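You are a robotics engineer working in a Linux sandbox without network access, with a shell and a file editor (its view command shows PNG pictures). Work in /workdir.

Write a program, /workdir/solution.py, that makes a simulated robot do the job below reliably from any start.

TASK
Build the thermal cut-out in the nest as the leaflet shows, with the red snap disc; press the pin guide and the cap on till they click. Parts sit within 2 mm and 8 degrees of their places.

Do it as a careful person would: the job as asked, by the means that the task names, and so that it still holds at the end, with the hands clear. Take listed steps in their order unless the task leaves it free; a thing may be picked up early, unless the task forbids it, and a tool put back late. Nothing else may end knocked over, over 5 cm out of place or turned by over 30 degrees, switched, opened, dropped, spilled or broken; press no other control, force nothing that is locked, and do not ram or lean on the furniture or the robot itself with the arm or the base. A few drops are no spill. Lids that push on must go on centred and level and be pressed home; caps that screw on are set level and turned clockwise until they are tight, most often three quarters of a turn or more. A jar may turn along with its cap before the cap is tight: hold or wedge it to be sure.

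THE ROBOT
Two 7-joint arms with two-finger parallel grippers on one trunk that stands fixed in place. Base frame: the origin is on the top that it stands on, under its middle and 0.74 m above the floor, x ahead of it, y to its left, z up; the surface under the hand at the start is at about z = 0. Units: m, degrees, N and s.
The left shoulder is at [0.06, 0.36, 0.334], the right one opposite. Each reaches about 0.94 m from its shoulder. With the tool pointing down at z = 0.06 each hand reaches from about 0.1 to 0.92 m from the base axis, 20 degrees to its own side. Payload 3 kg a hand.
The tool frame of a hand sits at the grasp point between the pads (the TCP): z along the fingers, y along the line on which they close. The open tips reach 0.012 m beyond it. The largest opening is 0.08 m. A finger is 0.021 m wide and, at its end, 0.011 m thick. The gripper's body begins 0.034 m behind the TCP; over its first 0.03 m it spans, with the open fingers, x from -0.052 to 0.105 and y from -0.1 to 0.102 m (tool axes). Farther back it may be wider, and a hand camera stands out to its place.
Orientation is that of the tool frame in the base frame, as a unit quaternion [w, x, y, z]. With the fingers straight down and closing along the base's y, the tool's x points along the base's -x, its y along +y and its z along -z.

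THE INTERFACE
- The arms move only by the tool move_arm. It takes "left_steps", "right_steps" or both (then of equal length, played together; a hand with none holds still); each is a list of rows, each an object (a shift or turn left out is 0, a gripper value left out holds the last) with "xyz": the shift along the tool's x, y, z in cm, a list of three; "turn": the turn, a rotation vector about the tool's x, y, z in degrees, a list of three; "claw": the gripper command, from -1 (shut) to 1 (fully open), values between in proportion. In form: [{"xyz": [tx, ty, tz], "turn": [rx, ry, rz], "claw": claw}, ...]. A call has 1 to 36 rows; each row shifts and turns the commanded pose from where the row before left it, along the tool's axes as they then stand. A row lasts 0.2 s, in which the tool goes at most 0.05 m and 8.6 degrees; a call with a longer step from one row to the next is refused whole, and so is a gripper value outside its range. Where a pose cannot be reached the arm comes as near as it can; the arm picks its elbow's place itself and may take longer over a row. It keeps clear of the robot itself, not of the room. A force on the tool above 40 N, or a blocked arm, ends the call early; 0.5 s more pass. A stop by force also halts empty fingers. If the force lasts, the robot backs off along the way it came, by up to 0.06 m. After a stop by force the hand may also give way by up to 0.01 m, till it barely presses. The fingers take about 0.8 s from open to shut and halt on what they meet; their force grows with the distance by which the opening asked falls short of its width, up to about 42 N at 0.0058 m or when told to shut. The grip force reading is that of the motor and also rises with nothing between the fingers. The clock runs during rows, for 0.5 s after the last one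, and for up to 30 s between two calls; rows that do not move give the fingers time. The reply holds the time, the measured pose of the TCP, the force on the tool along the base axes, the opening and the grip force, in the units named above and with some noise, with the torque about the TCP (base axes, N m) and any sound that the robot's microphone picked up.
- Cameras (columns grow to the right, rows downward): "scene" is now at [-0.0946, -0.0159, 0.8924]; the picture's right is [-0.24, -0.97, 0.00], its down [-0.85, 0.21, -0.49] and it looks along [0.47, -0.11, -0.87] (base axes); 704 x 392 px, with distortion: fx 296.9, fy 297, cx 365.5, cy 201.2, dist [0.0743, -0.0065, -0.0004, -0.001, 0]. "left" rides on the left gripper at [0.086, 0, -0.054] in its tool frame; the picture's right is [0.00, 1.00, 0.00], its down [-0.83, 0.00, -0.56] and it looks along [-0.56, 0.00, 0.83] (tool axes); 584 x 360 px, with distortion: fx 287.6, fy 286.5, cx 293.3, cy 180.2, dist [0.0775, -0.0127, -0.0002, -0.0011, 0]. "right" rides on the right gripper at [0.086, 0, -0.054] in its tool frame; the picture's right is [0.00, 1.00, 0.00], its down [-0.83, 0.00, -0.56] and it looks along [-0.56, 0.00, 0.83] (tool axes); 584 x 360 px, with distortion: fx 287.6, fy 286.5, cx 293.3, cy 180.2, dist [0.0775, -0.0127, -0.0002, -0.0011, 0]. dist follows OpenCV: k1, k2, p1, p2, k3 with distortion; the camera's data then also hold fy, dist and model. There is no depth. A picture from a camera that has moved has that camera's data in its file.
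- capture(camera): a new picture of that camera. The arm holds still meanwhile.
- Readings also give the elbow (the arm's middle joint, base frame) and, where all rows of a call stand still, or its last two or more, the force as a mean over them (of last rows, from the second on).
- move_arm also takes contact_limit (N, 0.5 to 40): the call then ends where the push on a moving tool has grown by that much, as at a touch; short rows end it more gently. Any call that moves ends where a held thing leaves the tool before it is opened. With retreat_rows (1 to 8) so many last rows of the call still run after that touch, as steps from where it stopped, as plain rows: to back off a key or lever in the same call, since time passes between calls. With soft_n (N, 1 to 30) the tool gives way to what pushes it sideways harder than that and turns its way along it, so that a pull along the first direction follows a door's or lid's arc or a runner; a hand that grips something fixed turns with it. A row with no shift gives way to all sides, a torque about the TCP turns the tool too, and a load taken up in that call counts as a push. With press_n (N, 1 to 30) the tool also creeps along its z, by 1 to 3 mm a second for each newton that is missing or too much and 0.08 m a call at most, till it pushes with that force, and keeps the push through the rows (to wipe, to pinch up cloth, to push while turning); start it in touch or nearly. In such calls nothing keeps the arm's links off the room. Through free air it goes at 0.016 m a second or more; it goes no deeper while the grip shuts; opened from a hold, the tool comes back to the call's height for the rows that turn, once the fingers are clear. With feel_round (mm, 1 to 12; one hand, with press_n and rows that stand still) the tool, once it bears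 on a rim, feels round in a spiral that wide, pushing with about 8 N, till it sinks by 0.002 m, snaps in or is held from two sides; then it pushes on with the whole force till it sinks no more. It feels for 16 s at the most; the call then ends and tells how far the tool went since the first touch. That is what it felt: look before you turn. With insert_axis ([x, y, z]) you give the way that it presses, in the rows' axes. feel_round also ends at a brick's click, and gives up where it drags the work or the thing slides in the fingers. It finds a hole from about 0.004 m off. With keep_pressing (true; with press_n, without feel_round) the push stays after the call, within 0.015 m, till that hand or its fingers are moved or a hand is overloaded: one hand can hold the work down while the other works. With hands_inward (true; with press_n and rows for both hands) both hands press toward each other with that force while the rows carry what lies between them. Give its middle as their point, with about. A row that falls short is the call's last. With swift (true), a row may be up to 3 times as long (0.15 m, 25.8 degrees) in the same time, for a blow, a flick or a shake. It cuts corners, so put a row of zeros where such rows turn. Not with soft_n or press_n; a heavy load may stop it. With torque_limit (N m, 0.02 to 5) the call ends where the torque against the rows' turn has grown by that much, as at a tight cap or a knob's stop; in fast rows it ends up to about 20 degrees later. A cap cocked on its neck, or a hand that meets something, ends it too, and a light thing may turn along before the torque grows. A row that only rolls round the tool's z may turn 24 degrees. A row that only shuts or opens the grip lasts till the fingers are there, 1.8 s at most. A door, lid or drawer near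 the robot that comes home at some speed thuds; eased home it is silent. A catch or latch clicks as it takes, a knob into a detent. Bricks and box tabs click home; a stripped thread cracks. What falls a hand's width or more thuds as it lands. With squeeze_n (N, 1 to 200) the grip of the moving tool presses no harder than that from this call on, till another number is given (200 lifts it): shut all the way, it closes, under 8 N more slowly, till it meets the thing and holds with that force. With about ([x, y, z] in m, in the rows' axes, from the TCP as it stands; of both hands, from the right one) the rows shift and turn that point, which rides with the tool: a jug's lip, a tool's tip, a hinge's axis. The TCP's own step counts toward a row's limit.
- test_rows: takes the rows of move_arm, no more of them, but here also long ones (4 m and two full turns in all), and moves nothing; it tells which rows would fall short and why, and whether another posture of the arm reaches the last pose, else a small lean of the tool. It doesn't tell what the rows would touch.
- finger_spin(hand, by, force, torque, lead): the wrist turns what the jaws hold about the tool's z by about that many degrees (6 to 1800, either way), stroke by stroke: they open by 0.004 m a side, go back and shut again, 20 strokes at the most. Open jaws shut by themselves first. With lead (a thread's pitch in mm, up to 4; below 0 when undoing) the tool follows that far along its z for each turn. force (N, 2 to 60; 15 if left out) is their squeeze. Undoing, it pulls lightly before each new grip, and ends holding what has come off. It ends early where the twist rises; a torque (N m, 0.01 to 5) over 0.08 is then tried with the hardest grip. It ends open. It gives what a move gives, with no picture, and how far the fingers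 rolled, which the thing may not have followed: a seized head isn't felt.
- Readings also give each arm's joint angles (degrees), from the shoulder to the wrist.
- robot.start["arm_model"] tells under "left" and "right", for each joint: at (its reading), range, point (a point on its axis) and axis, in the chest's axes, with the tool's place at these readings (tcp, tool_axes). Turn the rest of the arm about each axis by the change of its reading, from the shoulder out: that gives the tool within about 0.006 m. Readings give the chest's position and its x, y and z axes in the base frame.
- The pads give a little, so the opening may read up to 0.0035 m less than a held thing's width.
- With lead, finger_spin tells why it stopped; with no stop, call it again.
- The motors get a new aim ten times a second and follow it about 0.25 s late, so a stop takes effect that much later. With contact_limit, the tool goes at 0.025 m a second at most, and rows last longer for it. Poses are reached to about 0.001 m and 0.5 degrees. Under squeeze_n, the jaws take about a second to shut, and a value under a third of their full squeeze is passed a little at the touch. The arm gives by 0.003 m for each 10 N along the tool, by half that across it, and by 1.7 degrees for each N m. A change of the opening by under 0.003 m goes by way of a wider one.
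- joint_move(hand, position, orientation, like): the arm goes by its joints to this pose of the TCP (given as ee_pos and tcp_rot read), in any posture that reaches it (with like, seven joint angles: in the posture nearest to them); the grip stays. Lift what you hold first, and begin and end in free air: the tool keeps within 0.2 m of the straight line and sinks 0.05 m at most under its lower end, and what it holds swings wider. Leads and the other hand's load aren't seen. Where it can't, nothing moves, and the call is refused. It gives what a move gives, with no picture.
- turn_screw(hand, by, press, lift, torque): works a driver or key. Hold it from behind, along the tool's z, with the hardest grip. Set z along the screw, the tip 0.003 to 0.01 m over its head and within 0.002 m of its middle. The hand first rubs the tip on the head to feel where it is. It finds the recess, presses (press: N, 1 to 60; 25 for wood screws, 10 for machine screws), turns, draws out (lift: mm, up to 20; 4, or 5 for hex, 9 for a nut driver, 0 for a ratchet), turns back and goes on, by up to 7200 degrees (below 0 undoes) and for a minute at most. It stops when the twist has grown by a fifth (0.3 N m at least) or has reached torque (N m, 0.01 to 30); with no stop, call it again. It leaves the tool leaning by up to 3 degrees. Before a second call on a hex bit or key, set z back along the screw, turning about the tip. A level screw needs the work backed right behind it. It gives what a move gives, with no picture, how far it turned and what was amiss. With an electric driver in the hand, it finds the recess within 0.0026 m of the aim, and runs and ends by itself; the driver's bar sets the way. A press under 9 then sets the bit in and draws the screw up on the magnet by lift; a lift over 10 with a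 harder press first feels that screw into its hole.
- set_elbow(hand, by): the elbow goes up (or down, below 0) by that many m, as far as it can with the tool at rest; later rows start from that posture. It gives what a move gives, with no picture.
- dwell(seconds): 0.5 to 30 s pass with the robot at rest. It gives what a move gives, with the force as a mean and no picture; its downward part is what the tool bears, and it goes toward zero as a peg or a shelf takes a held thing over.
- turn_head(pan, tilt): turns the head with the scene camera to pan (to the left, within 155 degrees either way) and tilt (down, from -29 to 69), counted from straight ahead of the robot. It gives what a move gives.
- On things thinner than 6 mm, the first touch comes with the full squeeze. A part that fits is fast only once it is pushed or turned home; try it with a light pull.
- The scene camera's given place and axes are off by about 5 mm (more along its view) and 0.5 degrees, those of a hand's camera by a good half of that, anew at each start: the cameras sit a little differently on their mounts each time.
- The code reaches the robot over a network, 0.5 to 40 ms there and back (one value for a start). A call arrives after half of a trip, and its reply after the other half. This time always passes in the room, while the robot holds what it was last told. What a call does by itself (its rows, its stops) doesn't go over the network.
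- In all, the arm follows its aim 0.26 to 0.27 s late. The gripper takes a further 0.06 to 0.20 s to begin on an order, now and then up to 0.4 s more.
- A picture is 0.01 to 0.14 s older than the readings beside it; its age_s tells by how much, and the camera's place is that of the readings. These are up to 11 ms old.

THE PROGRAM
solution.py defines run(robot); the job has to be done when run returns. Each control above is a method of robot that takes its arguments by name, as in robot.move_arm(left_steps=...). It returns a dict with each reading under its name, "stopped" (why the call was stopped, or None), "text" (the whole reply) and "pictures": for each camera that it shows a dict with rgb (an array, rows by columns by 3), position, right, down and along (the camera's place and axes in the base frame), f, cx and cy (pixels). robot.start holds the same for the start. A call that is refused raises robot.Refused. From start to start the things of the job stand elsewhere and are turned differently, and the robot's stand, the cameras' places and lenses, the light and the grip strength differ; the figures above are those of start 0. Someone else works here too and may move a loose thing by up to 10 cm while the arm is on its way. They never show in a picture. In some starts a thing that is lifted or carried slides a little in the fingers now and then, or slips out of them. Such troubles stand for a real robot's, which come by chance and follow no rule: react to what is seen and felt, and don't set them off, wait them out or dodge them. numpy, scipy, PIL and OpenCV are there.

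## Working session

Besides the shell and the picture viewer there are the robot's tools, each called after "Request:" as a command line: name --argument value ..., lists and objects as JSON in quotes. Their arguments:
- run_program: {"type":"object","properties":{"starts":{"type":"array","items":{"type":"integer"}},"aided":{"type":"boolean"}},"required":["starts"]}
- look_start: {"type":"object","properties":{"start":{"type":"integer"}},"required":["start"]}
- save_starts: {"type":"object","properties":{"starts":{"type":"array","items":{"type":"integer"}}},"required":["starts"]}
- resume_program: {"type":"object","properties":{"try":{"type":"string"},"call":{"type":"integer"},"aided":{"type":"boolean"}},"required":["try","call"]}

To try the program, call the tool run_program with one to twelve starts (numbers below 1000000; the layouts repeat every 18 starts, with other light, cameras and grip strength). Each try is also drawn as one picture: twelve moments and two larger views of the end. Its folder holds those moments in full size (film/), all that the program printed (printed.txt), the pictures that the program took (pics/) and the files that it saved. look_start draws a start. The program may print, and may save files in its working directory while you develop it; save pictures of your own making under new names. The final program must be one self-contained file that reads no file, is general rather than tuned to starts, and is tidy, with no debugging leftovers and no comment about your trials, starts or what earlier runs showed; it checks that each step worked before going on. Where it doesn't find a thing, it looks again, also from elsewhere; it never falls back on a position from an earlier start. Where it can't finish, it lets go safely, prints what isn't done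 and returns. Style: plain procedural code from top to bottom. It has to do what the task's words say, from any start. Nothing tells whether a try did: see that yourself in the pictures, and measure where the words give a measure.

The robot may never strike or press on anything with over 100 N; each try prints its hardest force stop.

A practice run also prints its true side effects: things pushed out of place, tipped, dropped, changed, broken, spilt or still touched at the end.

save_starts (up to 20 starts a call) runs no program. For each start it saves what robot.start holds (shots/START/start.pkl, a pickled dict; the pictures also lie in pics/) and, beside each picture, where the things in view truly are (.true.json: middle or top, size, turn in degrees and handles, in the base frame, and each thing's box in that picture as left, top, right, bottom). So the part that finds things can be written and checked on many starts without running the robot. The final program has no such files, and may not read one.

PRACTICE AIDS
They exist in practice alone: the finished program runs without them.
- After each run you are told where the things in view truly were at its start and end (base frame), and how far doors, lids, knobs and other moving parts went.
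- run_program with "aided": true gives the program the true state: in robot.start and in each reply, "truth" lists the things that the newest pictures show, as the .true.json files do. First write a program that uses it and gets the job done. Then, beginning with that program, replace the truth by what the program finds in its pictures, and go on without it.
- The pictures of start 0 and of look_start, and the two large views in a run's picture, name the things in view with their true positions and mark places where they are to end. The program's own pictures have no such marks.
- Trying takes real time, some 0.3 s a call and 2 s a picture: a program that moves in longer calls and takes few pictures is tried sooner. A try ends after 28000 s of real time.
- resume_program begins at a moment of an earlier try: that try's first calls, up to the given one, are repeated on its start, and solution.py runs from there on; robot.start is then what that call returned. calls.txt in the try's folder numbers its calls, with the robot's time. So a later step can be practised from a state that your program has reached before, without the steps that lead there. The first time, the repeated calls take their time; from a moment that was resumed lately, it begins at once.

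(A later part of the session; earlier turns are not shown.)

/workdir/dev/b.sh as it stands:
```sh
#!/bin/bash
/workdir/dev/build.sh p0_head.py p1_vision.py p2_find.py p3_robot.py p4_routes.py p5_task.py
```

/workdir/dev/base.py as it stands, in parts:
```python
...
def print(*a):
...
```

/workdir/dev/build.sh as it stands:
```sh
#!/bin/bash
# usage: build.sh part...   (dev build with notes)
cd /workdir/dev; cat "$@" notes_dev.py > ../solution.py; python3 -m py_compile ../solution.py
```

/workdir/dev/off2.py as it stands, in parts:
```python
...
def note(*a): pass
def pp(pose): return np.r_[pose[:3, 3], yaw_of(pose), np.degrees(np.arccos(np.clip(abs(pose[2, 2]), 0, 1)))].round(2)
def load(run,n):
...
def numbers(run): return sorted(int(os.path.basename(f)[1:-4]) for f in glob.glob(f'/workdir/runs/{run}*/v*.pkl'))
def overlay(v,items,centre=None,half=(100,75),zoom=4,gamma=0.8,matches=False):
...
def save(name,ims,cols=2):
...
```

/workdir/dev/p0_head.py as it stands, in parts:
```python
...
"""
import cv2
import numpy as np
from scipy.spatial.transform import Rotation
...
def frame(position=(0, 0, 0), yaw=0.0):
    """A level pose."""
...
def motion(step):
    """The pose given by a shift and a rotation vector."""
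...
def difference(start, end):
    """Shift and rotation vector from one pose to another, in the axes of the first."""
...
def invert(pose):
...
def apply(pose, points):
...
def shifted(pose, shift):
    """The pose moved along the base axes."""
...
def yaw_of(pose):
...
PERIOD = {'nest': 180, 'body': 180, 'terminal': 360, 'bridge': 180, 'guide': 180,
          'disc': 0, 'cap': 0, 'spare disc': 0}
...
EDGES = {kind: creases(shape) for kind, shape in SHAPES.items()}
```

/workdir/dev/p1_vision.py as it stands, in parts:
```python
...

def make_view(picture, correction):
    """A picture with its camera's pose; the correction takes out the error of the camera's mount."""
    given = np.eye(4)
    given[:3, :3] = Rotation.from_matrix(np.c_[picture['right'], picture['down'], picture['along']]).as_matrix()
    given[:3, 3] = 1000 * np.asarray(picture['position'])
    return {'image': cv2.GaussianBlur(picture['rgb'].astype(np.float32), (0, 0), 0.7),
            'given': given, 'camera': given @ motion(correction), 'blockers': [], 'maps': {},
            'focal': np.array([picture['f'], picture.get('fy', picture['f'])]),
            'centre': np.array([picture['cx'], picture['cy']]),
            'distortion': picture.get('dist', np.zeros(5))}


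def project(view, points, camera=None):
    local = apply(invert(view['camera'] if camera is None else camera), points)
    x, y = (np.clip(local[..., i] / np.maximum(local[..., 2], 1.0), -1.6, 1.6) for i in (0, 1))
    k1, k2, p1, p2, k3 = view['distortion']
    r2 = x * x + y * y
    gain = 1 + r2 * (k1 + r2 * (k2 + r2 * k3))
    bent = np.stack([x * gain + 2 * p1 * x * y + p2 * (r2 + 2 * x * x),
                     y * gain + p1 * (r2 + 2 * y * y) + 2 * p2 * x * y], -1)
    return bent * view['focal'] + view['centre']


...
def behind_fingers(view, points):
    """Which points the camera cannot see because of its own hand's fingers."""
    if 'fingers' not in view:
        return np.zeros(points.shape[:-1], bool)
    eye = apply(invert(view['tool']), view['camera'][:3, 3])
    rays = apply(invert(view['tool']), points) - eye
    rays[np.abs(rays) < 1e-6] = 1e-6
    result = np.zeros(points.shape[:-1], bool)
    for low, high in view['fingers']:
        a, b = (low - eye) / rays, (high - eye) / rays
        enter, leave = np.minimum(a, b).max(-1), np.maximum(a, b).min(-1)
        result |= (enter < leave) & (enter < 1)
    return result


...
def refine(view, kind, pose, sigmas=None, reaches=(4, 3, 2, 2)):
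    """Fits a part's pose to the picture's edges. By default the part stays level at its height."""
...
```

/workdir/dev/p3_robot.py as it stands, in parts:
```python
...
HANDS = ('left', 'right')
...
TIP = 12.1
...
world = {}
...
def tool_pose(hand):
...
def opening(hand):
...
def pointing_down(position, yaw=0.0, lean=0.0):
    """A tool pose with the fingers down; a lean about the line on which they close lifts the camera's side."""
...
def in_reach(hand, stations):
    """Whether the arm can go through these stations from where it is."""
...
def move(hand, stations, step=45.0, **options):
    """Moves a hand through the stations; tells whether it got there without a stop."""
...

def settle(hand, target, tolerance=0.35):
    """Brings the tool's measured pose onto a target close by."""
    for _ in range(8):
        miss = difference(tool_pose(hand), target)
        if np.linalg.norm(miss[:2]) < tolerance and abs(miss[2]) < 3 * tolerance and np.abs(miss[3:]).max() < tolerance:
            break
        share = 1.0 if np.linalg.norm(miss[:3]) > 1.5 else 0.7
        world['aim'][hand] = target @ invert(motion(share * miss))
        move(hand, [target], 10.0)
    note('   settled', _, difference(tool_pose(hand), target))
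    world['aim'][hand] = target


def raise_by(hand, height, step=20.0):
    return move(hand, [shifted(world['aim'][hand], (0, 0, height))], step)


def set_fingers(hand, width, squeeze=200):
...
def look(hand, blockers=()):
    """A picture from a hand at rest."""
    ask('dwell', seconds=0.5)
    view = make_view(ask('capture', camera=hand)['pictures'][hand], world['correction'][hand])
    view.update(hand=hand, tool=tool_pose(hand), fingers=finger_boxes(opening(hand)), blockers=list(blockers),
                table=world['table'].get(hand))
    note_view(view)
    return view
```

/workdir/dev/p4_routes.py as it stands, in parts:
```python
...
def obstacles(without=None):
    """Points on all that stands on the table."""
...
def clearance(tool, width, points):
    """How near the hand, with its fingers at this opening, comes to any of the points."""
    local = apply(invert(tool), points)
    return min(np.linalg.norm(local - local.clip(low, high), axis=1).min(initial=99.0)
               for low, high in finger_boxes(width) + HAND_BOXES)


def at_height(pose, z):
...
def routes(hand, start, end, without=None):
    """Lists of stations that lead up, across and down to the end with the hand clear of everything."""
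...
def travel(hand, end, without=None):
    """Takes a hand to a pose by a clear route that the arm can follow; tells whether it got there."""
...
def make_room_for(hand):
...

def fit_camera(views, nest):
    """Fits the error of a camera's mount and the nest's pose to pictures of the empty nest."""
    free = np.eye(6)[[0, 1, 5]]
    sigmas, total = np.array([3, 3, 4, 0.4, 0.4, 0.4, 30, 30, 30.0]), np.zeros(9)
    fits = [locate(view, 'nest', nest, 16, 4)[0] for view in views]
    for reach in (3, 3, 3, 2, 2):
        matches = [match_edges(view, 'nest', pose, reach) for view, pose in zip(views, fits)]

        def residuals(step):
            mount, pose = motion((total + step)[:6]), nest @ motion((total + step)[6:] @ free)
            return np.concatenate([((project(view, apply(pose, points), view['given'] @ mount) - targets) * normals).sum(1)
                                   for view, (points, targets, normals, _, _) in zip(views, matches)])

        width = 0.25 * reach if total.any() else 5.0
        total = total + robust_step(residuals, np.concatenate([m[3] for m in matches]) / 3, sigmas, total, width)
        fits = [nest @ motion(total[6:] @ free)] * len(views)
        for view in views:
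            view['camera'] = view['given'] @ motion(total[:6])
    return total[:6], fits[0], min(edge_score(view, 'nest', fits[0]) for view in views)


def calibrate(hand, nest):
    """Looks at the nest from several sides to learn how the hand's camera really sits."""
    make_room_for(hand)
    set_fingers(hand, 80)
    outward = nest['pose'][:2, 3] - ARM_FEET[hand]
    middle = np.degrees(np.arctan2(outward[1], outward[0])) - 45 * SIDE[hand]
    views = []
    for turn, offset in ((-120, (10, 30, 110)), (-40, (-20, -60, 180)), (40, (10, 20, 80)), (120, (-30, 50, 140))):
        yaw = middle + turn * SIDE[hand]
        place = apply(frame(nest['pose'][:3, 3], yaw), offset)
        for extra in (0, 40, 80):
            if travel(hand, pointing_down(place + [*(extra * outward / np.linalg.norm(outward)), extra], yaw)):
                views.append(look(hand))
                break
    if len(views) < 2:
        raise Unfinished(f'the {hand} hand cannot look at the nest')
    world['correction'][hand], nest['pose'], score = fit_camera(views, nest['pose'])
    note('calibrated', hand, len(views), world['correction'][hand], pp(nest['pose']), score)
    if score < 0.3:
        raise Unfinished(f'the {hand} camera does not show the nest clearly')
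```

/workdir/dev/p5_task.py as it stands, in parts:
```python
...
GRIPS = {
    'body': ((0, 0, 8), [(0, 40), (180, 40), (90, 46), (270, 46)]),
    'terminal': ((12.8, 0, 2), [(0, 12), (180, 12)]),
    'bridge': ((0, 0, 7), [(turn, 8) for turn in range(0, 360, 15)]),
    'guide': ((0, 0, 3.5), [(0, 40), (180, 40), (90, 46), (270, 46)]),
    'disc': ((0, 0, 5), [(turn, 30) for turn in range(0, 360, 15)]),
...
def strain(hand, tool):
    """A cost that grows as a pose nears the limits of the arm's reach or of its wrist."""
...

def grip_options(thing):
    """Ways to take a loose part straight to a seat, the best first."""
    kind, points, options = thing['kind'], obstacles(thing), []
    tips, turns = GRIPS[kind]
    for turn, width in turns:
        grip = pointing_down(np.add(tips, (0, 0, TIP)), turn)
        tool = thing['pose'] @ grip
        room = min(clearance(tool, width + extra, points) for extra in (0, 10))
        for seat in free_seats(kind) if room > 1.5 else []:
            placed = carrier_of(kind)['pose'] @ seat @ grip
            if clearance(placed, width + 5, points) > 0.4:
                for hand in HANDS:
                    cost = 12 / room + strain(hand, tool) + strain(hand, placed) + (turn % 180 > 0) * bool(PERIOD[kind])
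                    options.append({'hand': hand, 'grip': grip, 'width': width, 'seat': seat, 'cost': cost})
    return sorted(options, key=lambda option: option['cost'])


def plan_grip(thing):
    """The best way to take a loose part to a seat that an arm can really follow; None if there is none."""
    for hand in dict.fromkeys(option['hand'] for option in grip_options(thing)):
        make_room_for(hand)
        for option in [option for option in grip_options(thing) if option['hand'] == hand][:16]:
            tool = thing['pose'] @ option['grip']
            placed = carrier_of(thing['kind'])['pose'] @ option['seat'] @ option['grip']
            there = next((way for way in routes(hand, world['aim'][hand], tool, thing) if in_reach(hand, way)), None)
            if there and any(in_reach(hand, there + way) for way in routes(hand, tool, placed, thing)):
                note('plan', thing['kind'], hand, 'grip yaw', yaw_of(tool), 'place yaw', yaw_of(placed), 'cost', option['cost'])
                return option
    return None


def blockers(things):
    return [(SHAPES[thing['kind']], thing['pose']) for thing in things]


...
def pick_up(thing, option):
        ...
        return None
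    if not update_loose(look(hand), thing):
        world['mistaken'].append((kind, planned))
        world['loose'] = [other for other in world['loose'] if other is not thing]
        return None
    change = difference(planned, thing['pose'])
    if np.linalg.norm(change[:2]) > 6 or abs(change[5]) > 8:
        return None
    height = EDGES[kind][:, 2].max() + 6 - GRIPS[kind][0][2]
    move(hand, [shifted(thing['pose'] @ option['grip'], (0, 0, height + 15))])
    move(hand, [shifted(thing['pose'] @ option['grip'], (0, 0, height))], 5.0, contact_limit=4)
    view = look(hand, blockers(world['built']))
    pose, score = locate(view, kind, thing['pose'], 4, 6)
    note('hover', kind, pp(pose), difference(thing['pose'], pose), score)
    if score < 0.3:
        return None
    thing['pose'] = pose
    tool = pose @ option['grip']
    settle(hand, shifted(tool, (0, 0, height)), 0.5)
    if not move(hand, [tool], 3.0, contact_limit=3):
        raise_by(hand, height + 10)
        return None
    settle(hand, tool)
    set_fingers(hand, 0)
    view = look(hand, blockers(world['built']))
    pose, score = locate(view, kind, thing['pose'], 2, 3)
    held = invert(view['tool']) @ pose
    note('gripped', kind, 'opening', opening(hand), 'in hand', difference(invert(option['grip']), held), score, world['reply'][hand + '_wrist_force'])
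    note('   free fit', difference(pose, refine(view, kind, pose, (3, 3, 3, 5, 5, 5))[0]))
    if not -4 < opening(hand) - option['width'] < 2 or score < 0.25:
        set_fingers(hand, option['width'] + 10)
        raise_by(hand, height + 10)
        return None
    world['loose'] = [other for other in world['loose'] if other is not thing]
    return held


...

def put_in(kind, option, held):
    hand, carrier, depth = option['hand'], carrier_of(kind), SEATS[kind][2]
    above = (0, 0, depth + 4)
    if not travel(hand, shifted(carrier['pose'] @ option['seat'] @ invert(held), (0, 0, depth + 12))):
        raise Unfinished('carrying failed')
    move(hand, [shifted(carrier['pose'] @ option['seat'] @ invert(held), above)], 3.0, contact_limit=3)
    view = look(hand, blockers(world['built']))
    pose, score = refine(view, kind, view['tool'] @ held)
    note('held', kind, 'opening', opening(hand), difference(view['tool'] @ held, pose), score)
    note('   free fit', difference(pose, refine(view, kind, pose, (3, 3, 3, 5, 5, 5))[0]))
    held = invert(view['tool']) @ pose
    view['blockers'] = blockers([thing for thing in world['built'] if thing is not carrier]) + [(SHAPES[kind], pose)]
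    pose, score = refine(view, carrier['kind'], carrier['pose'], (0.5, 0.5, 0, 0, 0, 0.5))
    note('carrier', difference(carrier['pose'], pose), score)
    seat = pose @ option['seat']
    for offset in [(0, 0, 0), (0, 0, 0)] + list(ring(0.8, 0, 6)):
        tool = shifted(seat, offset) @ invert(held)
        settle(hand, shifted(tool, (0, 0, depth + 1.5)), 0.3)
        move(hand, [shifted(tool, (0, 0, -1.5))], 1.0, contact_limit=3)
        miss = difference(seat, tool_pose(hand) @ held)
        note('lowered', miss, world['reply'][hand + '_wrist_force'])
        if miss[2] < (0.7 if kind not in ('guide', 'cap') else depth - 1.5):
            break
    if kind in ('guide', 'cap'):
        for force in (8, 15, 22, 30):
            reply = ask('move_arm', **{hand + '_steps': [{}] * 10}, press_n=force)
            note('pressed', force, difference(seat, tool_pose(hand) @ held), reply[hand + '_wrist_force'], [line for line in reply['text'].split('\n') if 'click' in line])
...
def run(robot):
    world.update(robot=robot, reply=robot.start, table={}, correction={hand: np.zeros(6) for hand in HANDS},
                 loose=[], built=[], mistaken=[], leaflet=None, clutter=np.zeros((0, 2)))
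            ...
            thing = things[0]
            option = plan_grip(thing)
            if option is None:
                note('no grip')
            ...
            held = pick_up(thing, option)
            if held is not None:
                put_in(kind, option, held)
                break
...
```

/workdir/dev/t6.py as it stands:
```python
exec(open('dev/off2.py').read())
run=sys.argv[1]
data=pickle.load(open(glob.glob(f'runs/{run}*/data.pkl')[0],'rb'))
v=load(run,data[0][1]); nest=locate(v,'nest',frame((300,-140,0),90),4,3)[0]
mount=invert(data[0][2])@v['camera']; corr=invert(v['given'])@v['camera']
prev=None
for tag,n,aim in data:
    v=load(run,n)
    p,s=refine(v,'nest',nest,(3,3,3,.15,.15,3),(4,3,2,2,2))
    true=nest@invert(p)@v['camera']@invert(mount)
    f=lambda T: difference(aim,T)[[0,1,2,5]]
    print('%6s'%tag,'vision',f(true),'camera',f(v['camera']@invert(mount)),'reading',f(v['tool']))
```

```bash
cd /workdir; python3 dev/t6.py 012
```

```text
     0 vision [-0.1  -0.09  0.01 -0.02] camera [ 0.  0.  0. -0.] reading [ 0.6  1.  -0.2 -0. ]
     0 vision [-0.1  -0.1  -0.02 -0.04] camera [-0.   -0.01 -0.   -0.  ] reading [ 0.6  1.  -0.3 -0. ]
  wait vision [-0.1  -0.09 -0.01 -0.03] camera [-0. -0. -0. -0.] reading [ 0.6  1.  -0.3 -0. ]
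   y.2 vision [-0.11 -0.29 -0.01 -0.03] camera [-0.  -0.2 -0.  -0. ] reading [ 0.6  0.8 -0.3 -0. ]
   y.2 vision [-0.1  -0.49 -0.   -0.04] camera [-0.   -0.41 -0.   -0.  ] reading [ 0.6  0.6 -0.3 -0. ]
   y.2 vision [-0.09 -0.7  -0.02 -0.03] camera [-0.   -0.61 -0.   -0.  ] reading [ 0.6  0.4 -0.3 -0. ]
   y.2 vision [-0.1  -0.88 -0.02 -0.04] camera [-0.   -0.79 -0.   -0.01] reading [ 0.6  0.2 -0.3 -0. ]
   y.2 vision [-0.1  -1.09 -0.02 -0.03] camera [-0.   -1.01 -0.   -0.  ] reading [ 0.6  0.  -0.3 -0. ]
   y.2 vision [-0.1  -1.29 -0.02 -0.04] camera [-0.  -1.2 -0.  -0. ] reading [ 0.6 -0.2 -0.3 -0. ]
   y.2 vision [-0.2  -0.55 -0.03  0.03] camera [-0.1 -0.4  0.2  0. ] reading [ 0.5  0.5 -0.2 -0. ]
   y.2 vision [-0.21 -0.72 -0.02  0.05] camera [-0.1 -0.6  0.2  0. ] reading [ 0.5  0.3 -0.2 -0. ]
   y.2 vision [-0.21 -0.92 -0.04  0.02] camera [-0.1  -0.79  0.2  -0.01] reading [ 0.5  0.1 -0.2 -0. ]
   y.2 vision [-0.2  -1.13 -0.04  0.03] camera [-0.1  -0.99  0.2  -0.01] reading [ 0.5 -0.1 -0.2 -0. ]
  -y.3 vision [-0.2  -0.84 -0.03  0.05] camera [-0.1  -0.69  0.2  -0.  ] reading [ 0.5  0.2 -0.2 -0. ]
  -y.3 vision [-0.2  -0.54 -0.03  0.03] camera [-0.1  -0.39  0.2  -0.  ] reading [ 0.5  0.5 -0.2 -0. ]
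  -y.3 vision [-0.01 -1.17  0.06 -0.03] camera [-0.   -1.09  0.2  -0.02] reading [ 0.8 -0.1 -0.2 -0. ]
  -y.3 vision [-0.04 -0.89  0.05 -0.04] camera [-0.   -0.79  0.2  -0.02] reading [ 0.8  0.2 -0.2 -0. ]
  -y.3 vision [-0.   -0.57  0.06 -0.04] camera [-0.   -0.48  0.2  -0.02] reading [ 0.8  0.5 -0.2 -0. ]
  -y.3 vision [-0.   -0.28  0.06 -0.05] camera [-0.   -0.18  0.2  -0.02] reading [ 0.8  0.8 -0.2 -0. ]
  -y.3 vision [ 0.27 -0.98  0.01  0.05] camera [ 0.19 -0.79  0.18 -0.01] reading [ 0.9 -0.1 -0.3 -0. ]
  -y.3 vision [ 0.27 -0.69  0.    0.05] camera [ 0.19 -0.49  0.18 -0.01] reading [ 0.9  0.2 -0.3 -0. ]
   x.3 vision [-0.02 -0.69  0.    0.04] camera [-0.11 -0.49  0.18 -0.01] reading [ 0.6  0.2 -0.3 -0. ]
   x.3 vision [-0.32 -0.69  0.01  0.04] camera [-0.41 -0.49  0.18 -0.01] reading [ 0.3  0.2 -0.3 -0. ]
   x.3 vision [ 0.29 -0.41  0.09  0.09] camera [ 0.3  -0.27  0.2  -0.02] reading [ 1.   0.4  0.  -0. ]
   x.3 vision [-0.02 -0.41  0.1   0.1 ] camera [-0.   -0.27  0.2  -0.02] reading [ 0.7  0.4  0.  -0. ]
   x.3 vision [-0.32 -0.41  0.11  0.1 ] camera [-0.3  -0.27  0.2  -0.02] reading [ 0.4  0.4  0.  -0. ]
   x.3 vision [-0.62 -0.4   0.1   0.1 ] camera [-0.6  -0.27  0.2  -0.02] reading [ 0.1  0.4  0.  -0. ]
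   x.3 vision [-0.27 -0.8   0.17  0.08] camera [-0.09 -0.59  0.22 -0.02] reading [ 0.6  0.1  0.  -0. ]
   x.3 vision [-0.56 -0.8   0.16  0.08] camera [-0.39 -0.59  0.22 -0.02] reading [ 0.3  0.1  0.  -0. ]
  -x.5 vision [-0.06 -0.79  0.17  0.08] camera [ 0.11 -0.58  0.22 -0.02] reading [ 0.8  0.2  0.  -0. ]
  -x.5 vision [-0.48 -1.04  0.21  0.07] camera [-0.8 -0.8  0.2 -0. ] reading [ 0.4  0.  -0.1 -0. ]
  -x.5 vision [ 0.02 -1.06  0.19  0.07] camera [-0.3 -0.8  0.2 -0. ] reading [ 0.9  0.  -0.1 -0. ]
  -x.5 vision [-0.4  -1.3   0.21  0.06] camera [-0.51 -0.99  0.29 -0.02] reading [ 0.3 -0.1  0.1 -0. ]
  -x.5 vision [-0.19 -0.33  0.24  0.09] camera [-0.19 -0.21  0.22 -0.  ] reading [ 0.7  0.7  0.1 -0. ]
    z2 vision [-0.13 -0.36  0.27  0.03] camera [-0.31 -0.32  0.39  0.  ] reading [ 0.5  0.6  0.1 -0. ]
    z2 vision [-0.18 -0.35  0.37  0.01] camera [-0.12 -0.19  0.47 -0.02] reading [ 0.8  0.7  0.3 -0. ]
    z2 vision [-0.23 -0.43 -0.05 -0.03] camera [-0.3  -0.19  0.01 -0.02] reading [ 0.4  0.6 -0.2 -0. ]
    z2 vision [-0.19 -0.48 -0.07 -0.01] camera [-0.2  -0.28  0.11 -0.03] reading [ 0.5  0.6 -0.3 -0. ]
    z2 vision [-0.17 -0.49 -0.   -0.01] camera [-0.2  -0.19 -0.   -0.01] reading [ 0.6  0.6 -0.2 -0. ]
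    z2 vision [ 0.02 -1.46  0.06  0.04] camera [-0.   -1.29 -0.   -0.02] reading [ 0.8 -0.4  0.1 -0. ]
    z2 vision [ 0.02 -1.45  0.1  -0.06] camera [ 0.11 -1.17  0.02 -0.02] reading [ 1.  -0.5 -0.1 -0. ]
    z2 vision [ 0.05 -1.46  0.16  0.03] camera [ 0.1  -1.    0.09 -0.01] reading [ 0.8 -0.3 -0.2 -0. ]
    rz vision [-0.02 -0.9   0.32 -0.21] camera [ 0.01 -0.47  0.42 -0.27] reading [ 0.8   0.4  -0.2  -0.25]
    rz vision [-0.02 -0.89  0.35 -0.03] camera [ 0.01 -0.64  0.3  -0.02] reading [ 0.8   0.39 -0.1  -0.01]
    rz vision [-0.02 -0.9   0.35 -0.29] camera [ 0.01 -0.64  0.3  -0.27] reading [ 0.81  0.39 -0.1  -0.26]
    rz vision [ 0.01 -0.89  0.38  0.02] camera [ 0.03 -0.62  0.3  -0.01] reading [ 0.81  0.39 -0.1  -0.03]
return vision [ 0.32 -0.35  0.57 -0.01] camera [ 0.33 -0.11  0.5  -0.02] reading [ 1.11  0.68  0.3  -0.03]
return vision [-0.01 -0.76  0.44 -0.02] camera [ 0.03 -0.5   0.4  -0.02] reading [ 0.91  0.28 -0.2  -0.03]
return vision [-0.17 -0.35  0.18 -0.04] camera [-0.16 -0.11  0.1  -0.01] reading [ 0.51  0.69 -0.1  -0.03]
```

View /workdir/m1.png

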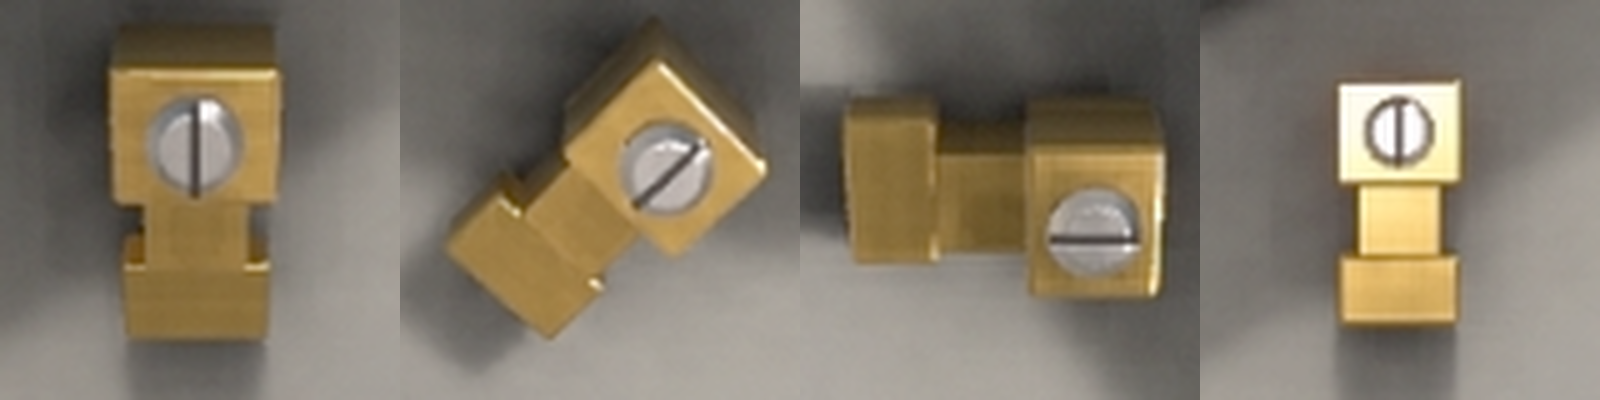

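```bash
cd /workdir
cat > dev/t7.py <<'E'
exec(open('dev/off2.py').read())
for run,hand,ns in (('011','left',(31,35,39,43)),('011','right',(50,54,58,62)),('010','right',numbers('010')[:4])):
    allv=[load('011',n) for n in numbers('011')]
    m=motion(np.mean([difference(v['tool'],v['given']) for v in allv if v['hand']==hand],0))
    for w in (0,.5,1):
        vs=[load(run,n) for n in ns]
        for v in vs:
            v['given']=v['given']@motion(w*difference(v['given'],v['tool']@m)); v['camera']=v['given']
        c,nest,s=fit_camera(vs,frame((300,-140,0),90))
        res=[difference(nest,refine(v,'nest',nest,(3,3,3,0,0,3))[0])[[0,1,2,5]] for v in vs]
        print(run,hand,w,c,pp(nest)[[0,1,3]],'%.2f'%s,'rms',np.sqrt(np.mean(np.square(res),0)))
E
python3 dev/t7.py
```

```text
011 left 0 [ 1.99  2.7  -2.23 -0.33  0.14  0.09] [ 300.21 -139.26   89.91] 0.61 rms [0.09 0.03 0.22 0.03]
011 left 0.5 [ 2.    2.57 -2.09 -0.35  0.12 -0.  ] [ 300.09 -139.56   89.99] 0.61 rms [0.14 0.04 0.27 0.01]
011 left 1 [ 2.01  2.44 -1.95 -0.38  0.1  -0.1 ] [ 299.98 -139.85   90.08] 0.61 rms [0.19 0.05 0.32 0.04]
011 right 0 [-0.79 -4.26 -1.08 -0.2   0.41 -0.17] [ 299.6  -139.97   90.19] 0.63 rms [0.02 0.17 0.34 0.04]
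011 right 0.5 [-0.55 -3.85 -1.04 -0.08  0.32 -0.06] [ 299.83 -139.9    90.05] 0.64 rms [0.06 0.16 0.34 0.03]
011 right 1 [-0.31 -3.43 -1.    0.05  0.22  0.05] [ 300.06 -139.83   89.91] 0.64 rms [0.12 0.16 0.33 0.07]
010 right 0 [-0.1  -3.7  -1.26 -0.04  0.22 -0.13] [ 299.5  -139.83   90.17] 0.67 rms [0.06 0.09 0.18 0.06]
010 right 0.5 [-0.26 -3.71 -1.15 -0.06  0.24 -0.1 ] [ 299.7  -139.76   90.11] 0.66 rms [0.06 0.09 0.21 0.06]
010 right 1 [-0.43 -3.71 -1.06 -0.07  0.27 -0.08] [ 299.89 -139.69   90.08] 0.65 rms [0.1  0.09 0.24 0.05]
```

```bash
cd /workdir; python3 - <<'E'
s=open('dev/p1_vision.py').read()
a=s.index("def make_view"); b=s.index("def project")
s=s[:a]+'''def camera_pose(picture):
    pose = frame(1000 * np.asarray(picture['position']))
    pose[:3, :3] = Rotation.from_matrix(np.c_[picture['right'], picture['down'], picture['along']]).as_matrix()
    return pose


def make_view(picture, camera):
    """A picture together with its camera's pose and lens."""
    return {'image': cv2.GaussianBlur(picture['rgb'].astype(np.float32), (0, 0), 0.7), 'camera': camera,
            'focal': np.array([picture['f'], picture.get('fy', picture['f'])]),
            'centre': np.array([picture['cx'], picture['cy']]),
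            'distortion': picture.get('dist', np.zeros(5)), 'blockers': [], 'maps': {}}


'''+s[b:]
s=s.replace("""    if 'fingers' not in view:
        return np.zeros(points.shape[:-1], bool)
""","")
open('dev/p1_vision.py','w').write(s)
s=open('dev/p3_robot.py').read()
s=s.replace("world['correction'][hand])\n","tool_pose(hand) @ world['mount'][hand])\n")
a=s.index("def settle"); b=s.index("def raise_by")
s=s[:a]+'''def settle(hand, target, tolerance=0.35):
    """Brings the tool's measured pose onto a target close by. A hop frees the joints, which stick in tiny moves."""
    move(hand, [target], 10.0)
    for attempt in range(6):
        miss = difference(tool_pose(hand), target)
        if (np.abs(miss) <= tolerance * np.array([1, 1, 2, 1.5, 1.5, 1.5])).all():
            break
        world['aim'][hand] = target @ invert(motion((0.6 if attempt else 1.0) * miss))
        move(hand, [shifted(target, (0, 0, 3)), target], 10.0)
    note('   settled', attempt, difference(tool_pose(hand), target))


'''+s[b:]
open('dev/p3_robot.py','w').write(s)
s=open('dev/p4_routes.py').read()
s=s.replace("mount, pose = motion((total + step)[:6]), nest","mount, pose = given @ motion((total + step)[:6]), nest")
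s=s.replace("view['given'] @ mount","view['tool'] @ mount").replace("view['given'] @ motion(total[:6])","view['tool'] @ given @ motion(total[:6])")
s=s.replace("def fit_camera(views, nest):","def fit_camera(views, given, nest):").replace("Fits the error of a camera's mount and","Fits a camera's pose on its hand and")
s=s.replace("return total[:6], fits[0]","return given @ motion(total[:6]), fits[0]")
s=s.replace("world['correction'][hand], nest['pose'], score = fit_camera(views, nest['pose'])","world['mount'][hand], nest['pose'], score = fit_camera(views, world['mount'][hand], nest['pose'])")
s=s.replace("world['correction'][hand], pp","difference(np.eye(4), world['mount'][hand]), pp")
s=s.replace("""    local = apply(invert(tool), points)
    return min(""","""    if apply(tool, [(105, 0, -34)])[0, 2] < 6:
        return 0.0
    local = apply(invert(tool), points)
    return min(""")
open('dev/p4_routes.py','w').write(s)
s=open('dev/p5_task.py').read()
s=s.replace("table={}, correction={hand: np.zeros(6) for hand in HANDS},","table={},")
s=s.replace("""    for hand in HANDS:
        move(hand, [at_height(world['aim']""","""    world['mount'] = {hand: invert(tool_pose(hand)) @ camera_pose(robot.start['pictures'][hand]) for hand in HANDS}
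    for hand in HANDS:
        move(hand, [at_height(world['aim']""")
s=s.replace("def blockers(things):",'''def side_grips(thing):
    """Ways to get hold of a loose part just to move it, leaning or askew if need be; the best first."""
    kind, points, options = thing['kind'], obstacles(thing), []
    outline = EDGES[kind][EDGES[kind][:, 2] > (7 if kind == 'bridge' else -1), :2]
    for turn, lean in itertools.product(range(0, 360, 15), (0, 20, -15, 35)):
        across = outline @ frame(yaw=turn)[:2, 1]
        width, askew = np.ptp(across), bool(turn % 90) and kind in ('body', 'terminal', 'guide')
        height = (6 if kind == 'bridge' else 1.5) + TIP * np.cos(np.radians(lean)) + 10 * abs(np.sin(np.radians(lean)))
        grip = pointing_down((0, 0, height), turn, lean)
        room = min(clearance(thing['pose'] @ grip, width + extra, points) for extra in (0, 10))
        for hand in HANDS if room > 1.5 and width < 70 else []:
            cost = 12 / room + strain(hand, thing['pose'] @ grip) + abs(lean) / 15 + 3 * askew + width / 40
            options.append({'hand': hand, 'grip': grip, 'width': width, 'askew': askew, 'cost': cost})
    return sorted(options, key=lambda option: option['cost'])


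def free_places(thing):
    """Poses on the open table near the nest from which a part can be taken to its seat, the best first."""
    points, nest = obstacles(thing)[:, :2], world['built'][0]['pose']
    spots = [np.array([x, nest[1, 3] + y]) for x in range(160, 361, 20) for y in range(-220, 221, 20)]
    spots.sort(key=lambda spot: np.linalg.norm(spot - thing['pose'][:2, 3]) / 20 + 5 * max(abs(spot[1]) - 150, 0) / 20
               + max(220 - spot[0], 0) / 10 - min(np.linalg.norm(points - spot, axis=1).min(), 65))
    places = [frame((*spot, 0), yaw_of(thing['pose']) + turn)
              for spot in spots[:9:4] for turn in ((0, 50, -50, 100, -100) if PERIOD[thing['kind']] else (0,))]
    costs = [min([option['cost'] for option in grip_options(thing, place)], default=99) for place in places]
    return [places[i] for i in np.argsort(costs, kind='stable') if costs[i] < 99]


def plan_move_aside(thing):
    """A way to take a part from where it is hemmed in to the open table; None if there is none."""
    options, places = side_grips(thing), free_places(thing)
    for hand in dict.fromkeys(option['hand'] for option in options):
        make_room_for(hand)
        for option in [option for option in options if option['hand'] == hand][:24]:
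            tool = thing['pose'] @ option['grip']
            there = next((way for way in routes(hand, world['aim'][hand], tool, thing) if in_reach(hand, way)), None)
            for place in places if there else []:
                if clearance(place @ option['grip'], option['width'] + 10, obstacles(thing)) > 8 and any(
                        in_reach(hand, there + way) for way in routes(hand, tool, place @ option['grip'], thing)):
                    note('plan aside', thing['kind'], hand, pp(tool), 'to', pp(place), 'cost', option['cost'], option['askew'])
                    return dict(option, place=place)
    return None


def set_down(kind, option):
    """Puts the held part on the table at the planned place."""
    hand, tool = option['hand'], option['place'] @ option['grip']
    travel(hand, shifted(tool, (0, 0, 8)))
    move(hand, [shifted(tool, (0, 0, -2))], 1.0, contact_limit=2.5)
    set_fingers(hand, option['width'] + 10)
    raise_by(hand, 30)
    world['loose'].insert(0, {'kind': kind, 'pose': option['place']})


def blockers(things):''')
s=s.replace('''def grip_options(thing):
    """Ways to take a loose part straight to a seat, the best first."""''','''def grip_options(thing, pose):
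    """Ways to take a loose part from this pose straight to a seat, the best first."""''')
s=s.replace("""        tool = thing['pose'] @ grip
        room""","""        tool = pose @ grip
        room""")
s=s.replace("""    for hand in dict.fromkeys(option['hand'] for option in grip_options(thing)):
        make_room_for(hand)
        for option in [option for option in grip_options(thing) if option['hand'] == hand][:16]:""","""    options = grip_options(thing, thing['pose'])
    for hand in dict.fromkeys(option['hand'] for option in options):
        make_room_for(hand)
        for option in [option for option in options if option['hand'] == hand][:16]:""")
s=s.replace("""            option = plan_grip(thing)
""","""            option = plan_grip(thing) or plan_move_aside(thing)
""")
s=s.replace("""            if held is not None:
                put_in""","""            if held is not None and 'place' in option:
                set_down(kind, option)
            elif held is not None:
                put_in""")
s=s.replace("""    if not -4 < opening(hand) - option['width'] < 2 or score < 0.25:
""","""    if not (opening(hand) > 4 if option.get('askew') else -4 < opening(hand) - option['width'] < 2 and score > 0.25):
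""")
s=s.replace("height = EDGES[kind][:, 2].max() + 6 - GRIPS[kind][0][2]","height = EDGES[kind][:, 2].max() + 7 + TIP - option['grip'][2, 3]")
s=s.replace("    settle(hand, tool)\n    set_fingers(hand, 0)","    settle(hand, tool, 0.45)\n    set_fingers(hand, 0)")
a=s.index("    for offset in [(0, 0, 0), (0, 0, 0)]"); b=s.index("    if kind in ('guide', 'cap'):\n        for force")
s=s[:a]+'''    lower_into(hand, held, seat, depth, 0.7 if kind not in ('guide', 'cap') else depth - 1.5)
'''+s[b:]
s=s.replace("def put_in(",'''def lower_into(hand, held, seat, depth, enough):
    """Lowers the held part to its seat. Where it lands on a rim, it is lifted and tried at the next likeliest spot."""
    line = np.linspace(-2.4, 2.4, 25)
    offsets = np.stack(np.meshgrid(line, line, indexing='ij'), -1)
    chance = (1 + np.square(offsets / (0.9, 0.65)).sum(-1)) ** -3.0
    nominal = seat @ invert(held)
    for _ in range(10):
        offset = offsets.reshape(-1, 2)[cv2.GaussianBlur(chance, (0, 0), 2).argmax()]
        settle(hand, shifted(nominal @ frame((*offset, 0)), (0, 0, depth + 2)))
        height = depth + 2
        for limit in (3, 5, 5, 5):
            move(hand, [at_height(world['aim'][hand], nominal[2, 3] - 1.5)], 1.0, contact_limit=limit)
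            miss = difference(nominal, tool_pose(hand))
            sunk, height = height + miss[2], -miss[2]
            note('lowered', offset, miss, world['reply'][hand + '_wrist_force'])
            if height < enough:
                return True
            if sunk < 0.3 or height > depth - 0.5:
                break
        chance *= 1 - 0.9 * np.exp(-(np.square(offsets - miss[:2]).sum(-1) / 0.6 ** 2) ** 2)
        move(hand, [at_height(world['aim'][hand], nominal[2, 3] + depth + 2)], 4.0)
    return False


def put_in(''')
open('dev/p5_task.py','w').write(s)
s=open('dev/p0_head.py').read()
s=s.replace("import cv2\n","import itertools\n\nimport cv2\n")
open('dev/p0_head.py','w').write(s)
E
dev/b.sh
```

```text
(no output)
```

Request:
run_program --starts '[0]' --aided true

```text
start 0: the program ran to its end; ended at 562 s after 422 calls; force stops 0; side effects: none; picture: runs/013_start0/film.png
truly, at the start (base frame, m): ceramic body middle [0.28, 0.079, 0.012], turned -107.0 degrees; terminal block middle [0.367, -0.186, 0.007], turned 148.0 degrees; terminal block middle [0.184, -0.17, 0.007], turned -118.0 degrees; contact bridge middle [0.222, -0.082, 0.007], turned -82.0 degrees; red snap disc middle [0.43, -0.005, 0.004], turned 122.0 degrees; pin guide middle [0.431, -0.342, 0.006], turned 84.0 degrees; sensing cap middle [0.448, -0.07, 0.006], turned 169.0 degrees; leaflet middle [0.622, -0.176, 0.133], turned -88.0 degrees; blue snap disc middle [0.42, -0.18, 0.004], turned 90.0 degrees; thumb nut middle [0.44, 0.26, 0.008], turned 90.0 degrees; thumb nut middle [0.38, 0.26, 0.008], turned 90.0 degrees; brass spacer middle [0.44, 0.33, 0.006], turned -90.0 degrees; cartridge heater middle [0.308, 0.258, 0.03], turned -90.0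 degrees; dial thermometer middle [0.308, 0.32, 0.041], turned -90.0 degrees; brass spacer middle [0.38, 0.33, 0.006], turned -90.0 degrees; ceramic stand-off middle [0.44, 0.395, 0.01], turned -90.0 degrees
truly, at the end (base frame, m): ceramic body middle [0.3, -0.14, 0.028], turned -90.0 degrees; terminal block middle [0.3, -0.118, 0.029], turned 90.0 degrees; terminal block middle [0.301, -0.161, 0.029], turned -90.0 degrees; red snap disc middle [0.3, -0.14, 0.046], turned 32.0 degrees; pin guide middle [0.3, -0.14, 0.04], turned 90.0 degrees; sensing cap middle [0.3, -0.14, 0.048], turned -101.0 degrees; thumb nut middle [0.44, 0.26, 0.008], turned 90.0 degrees; leaflet middle [0.623, 0.57, 0.133], turned -90.0 degrees; blue snap disc middle [0.42, -0.18, 0.004], turned 90.0 degrees; leaflet middle [0.622, -0.176, 0.133], turned -88.0 degrees
```

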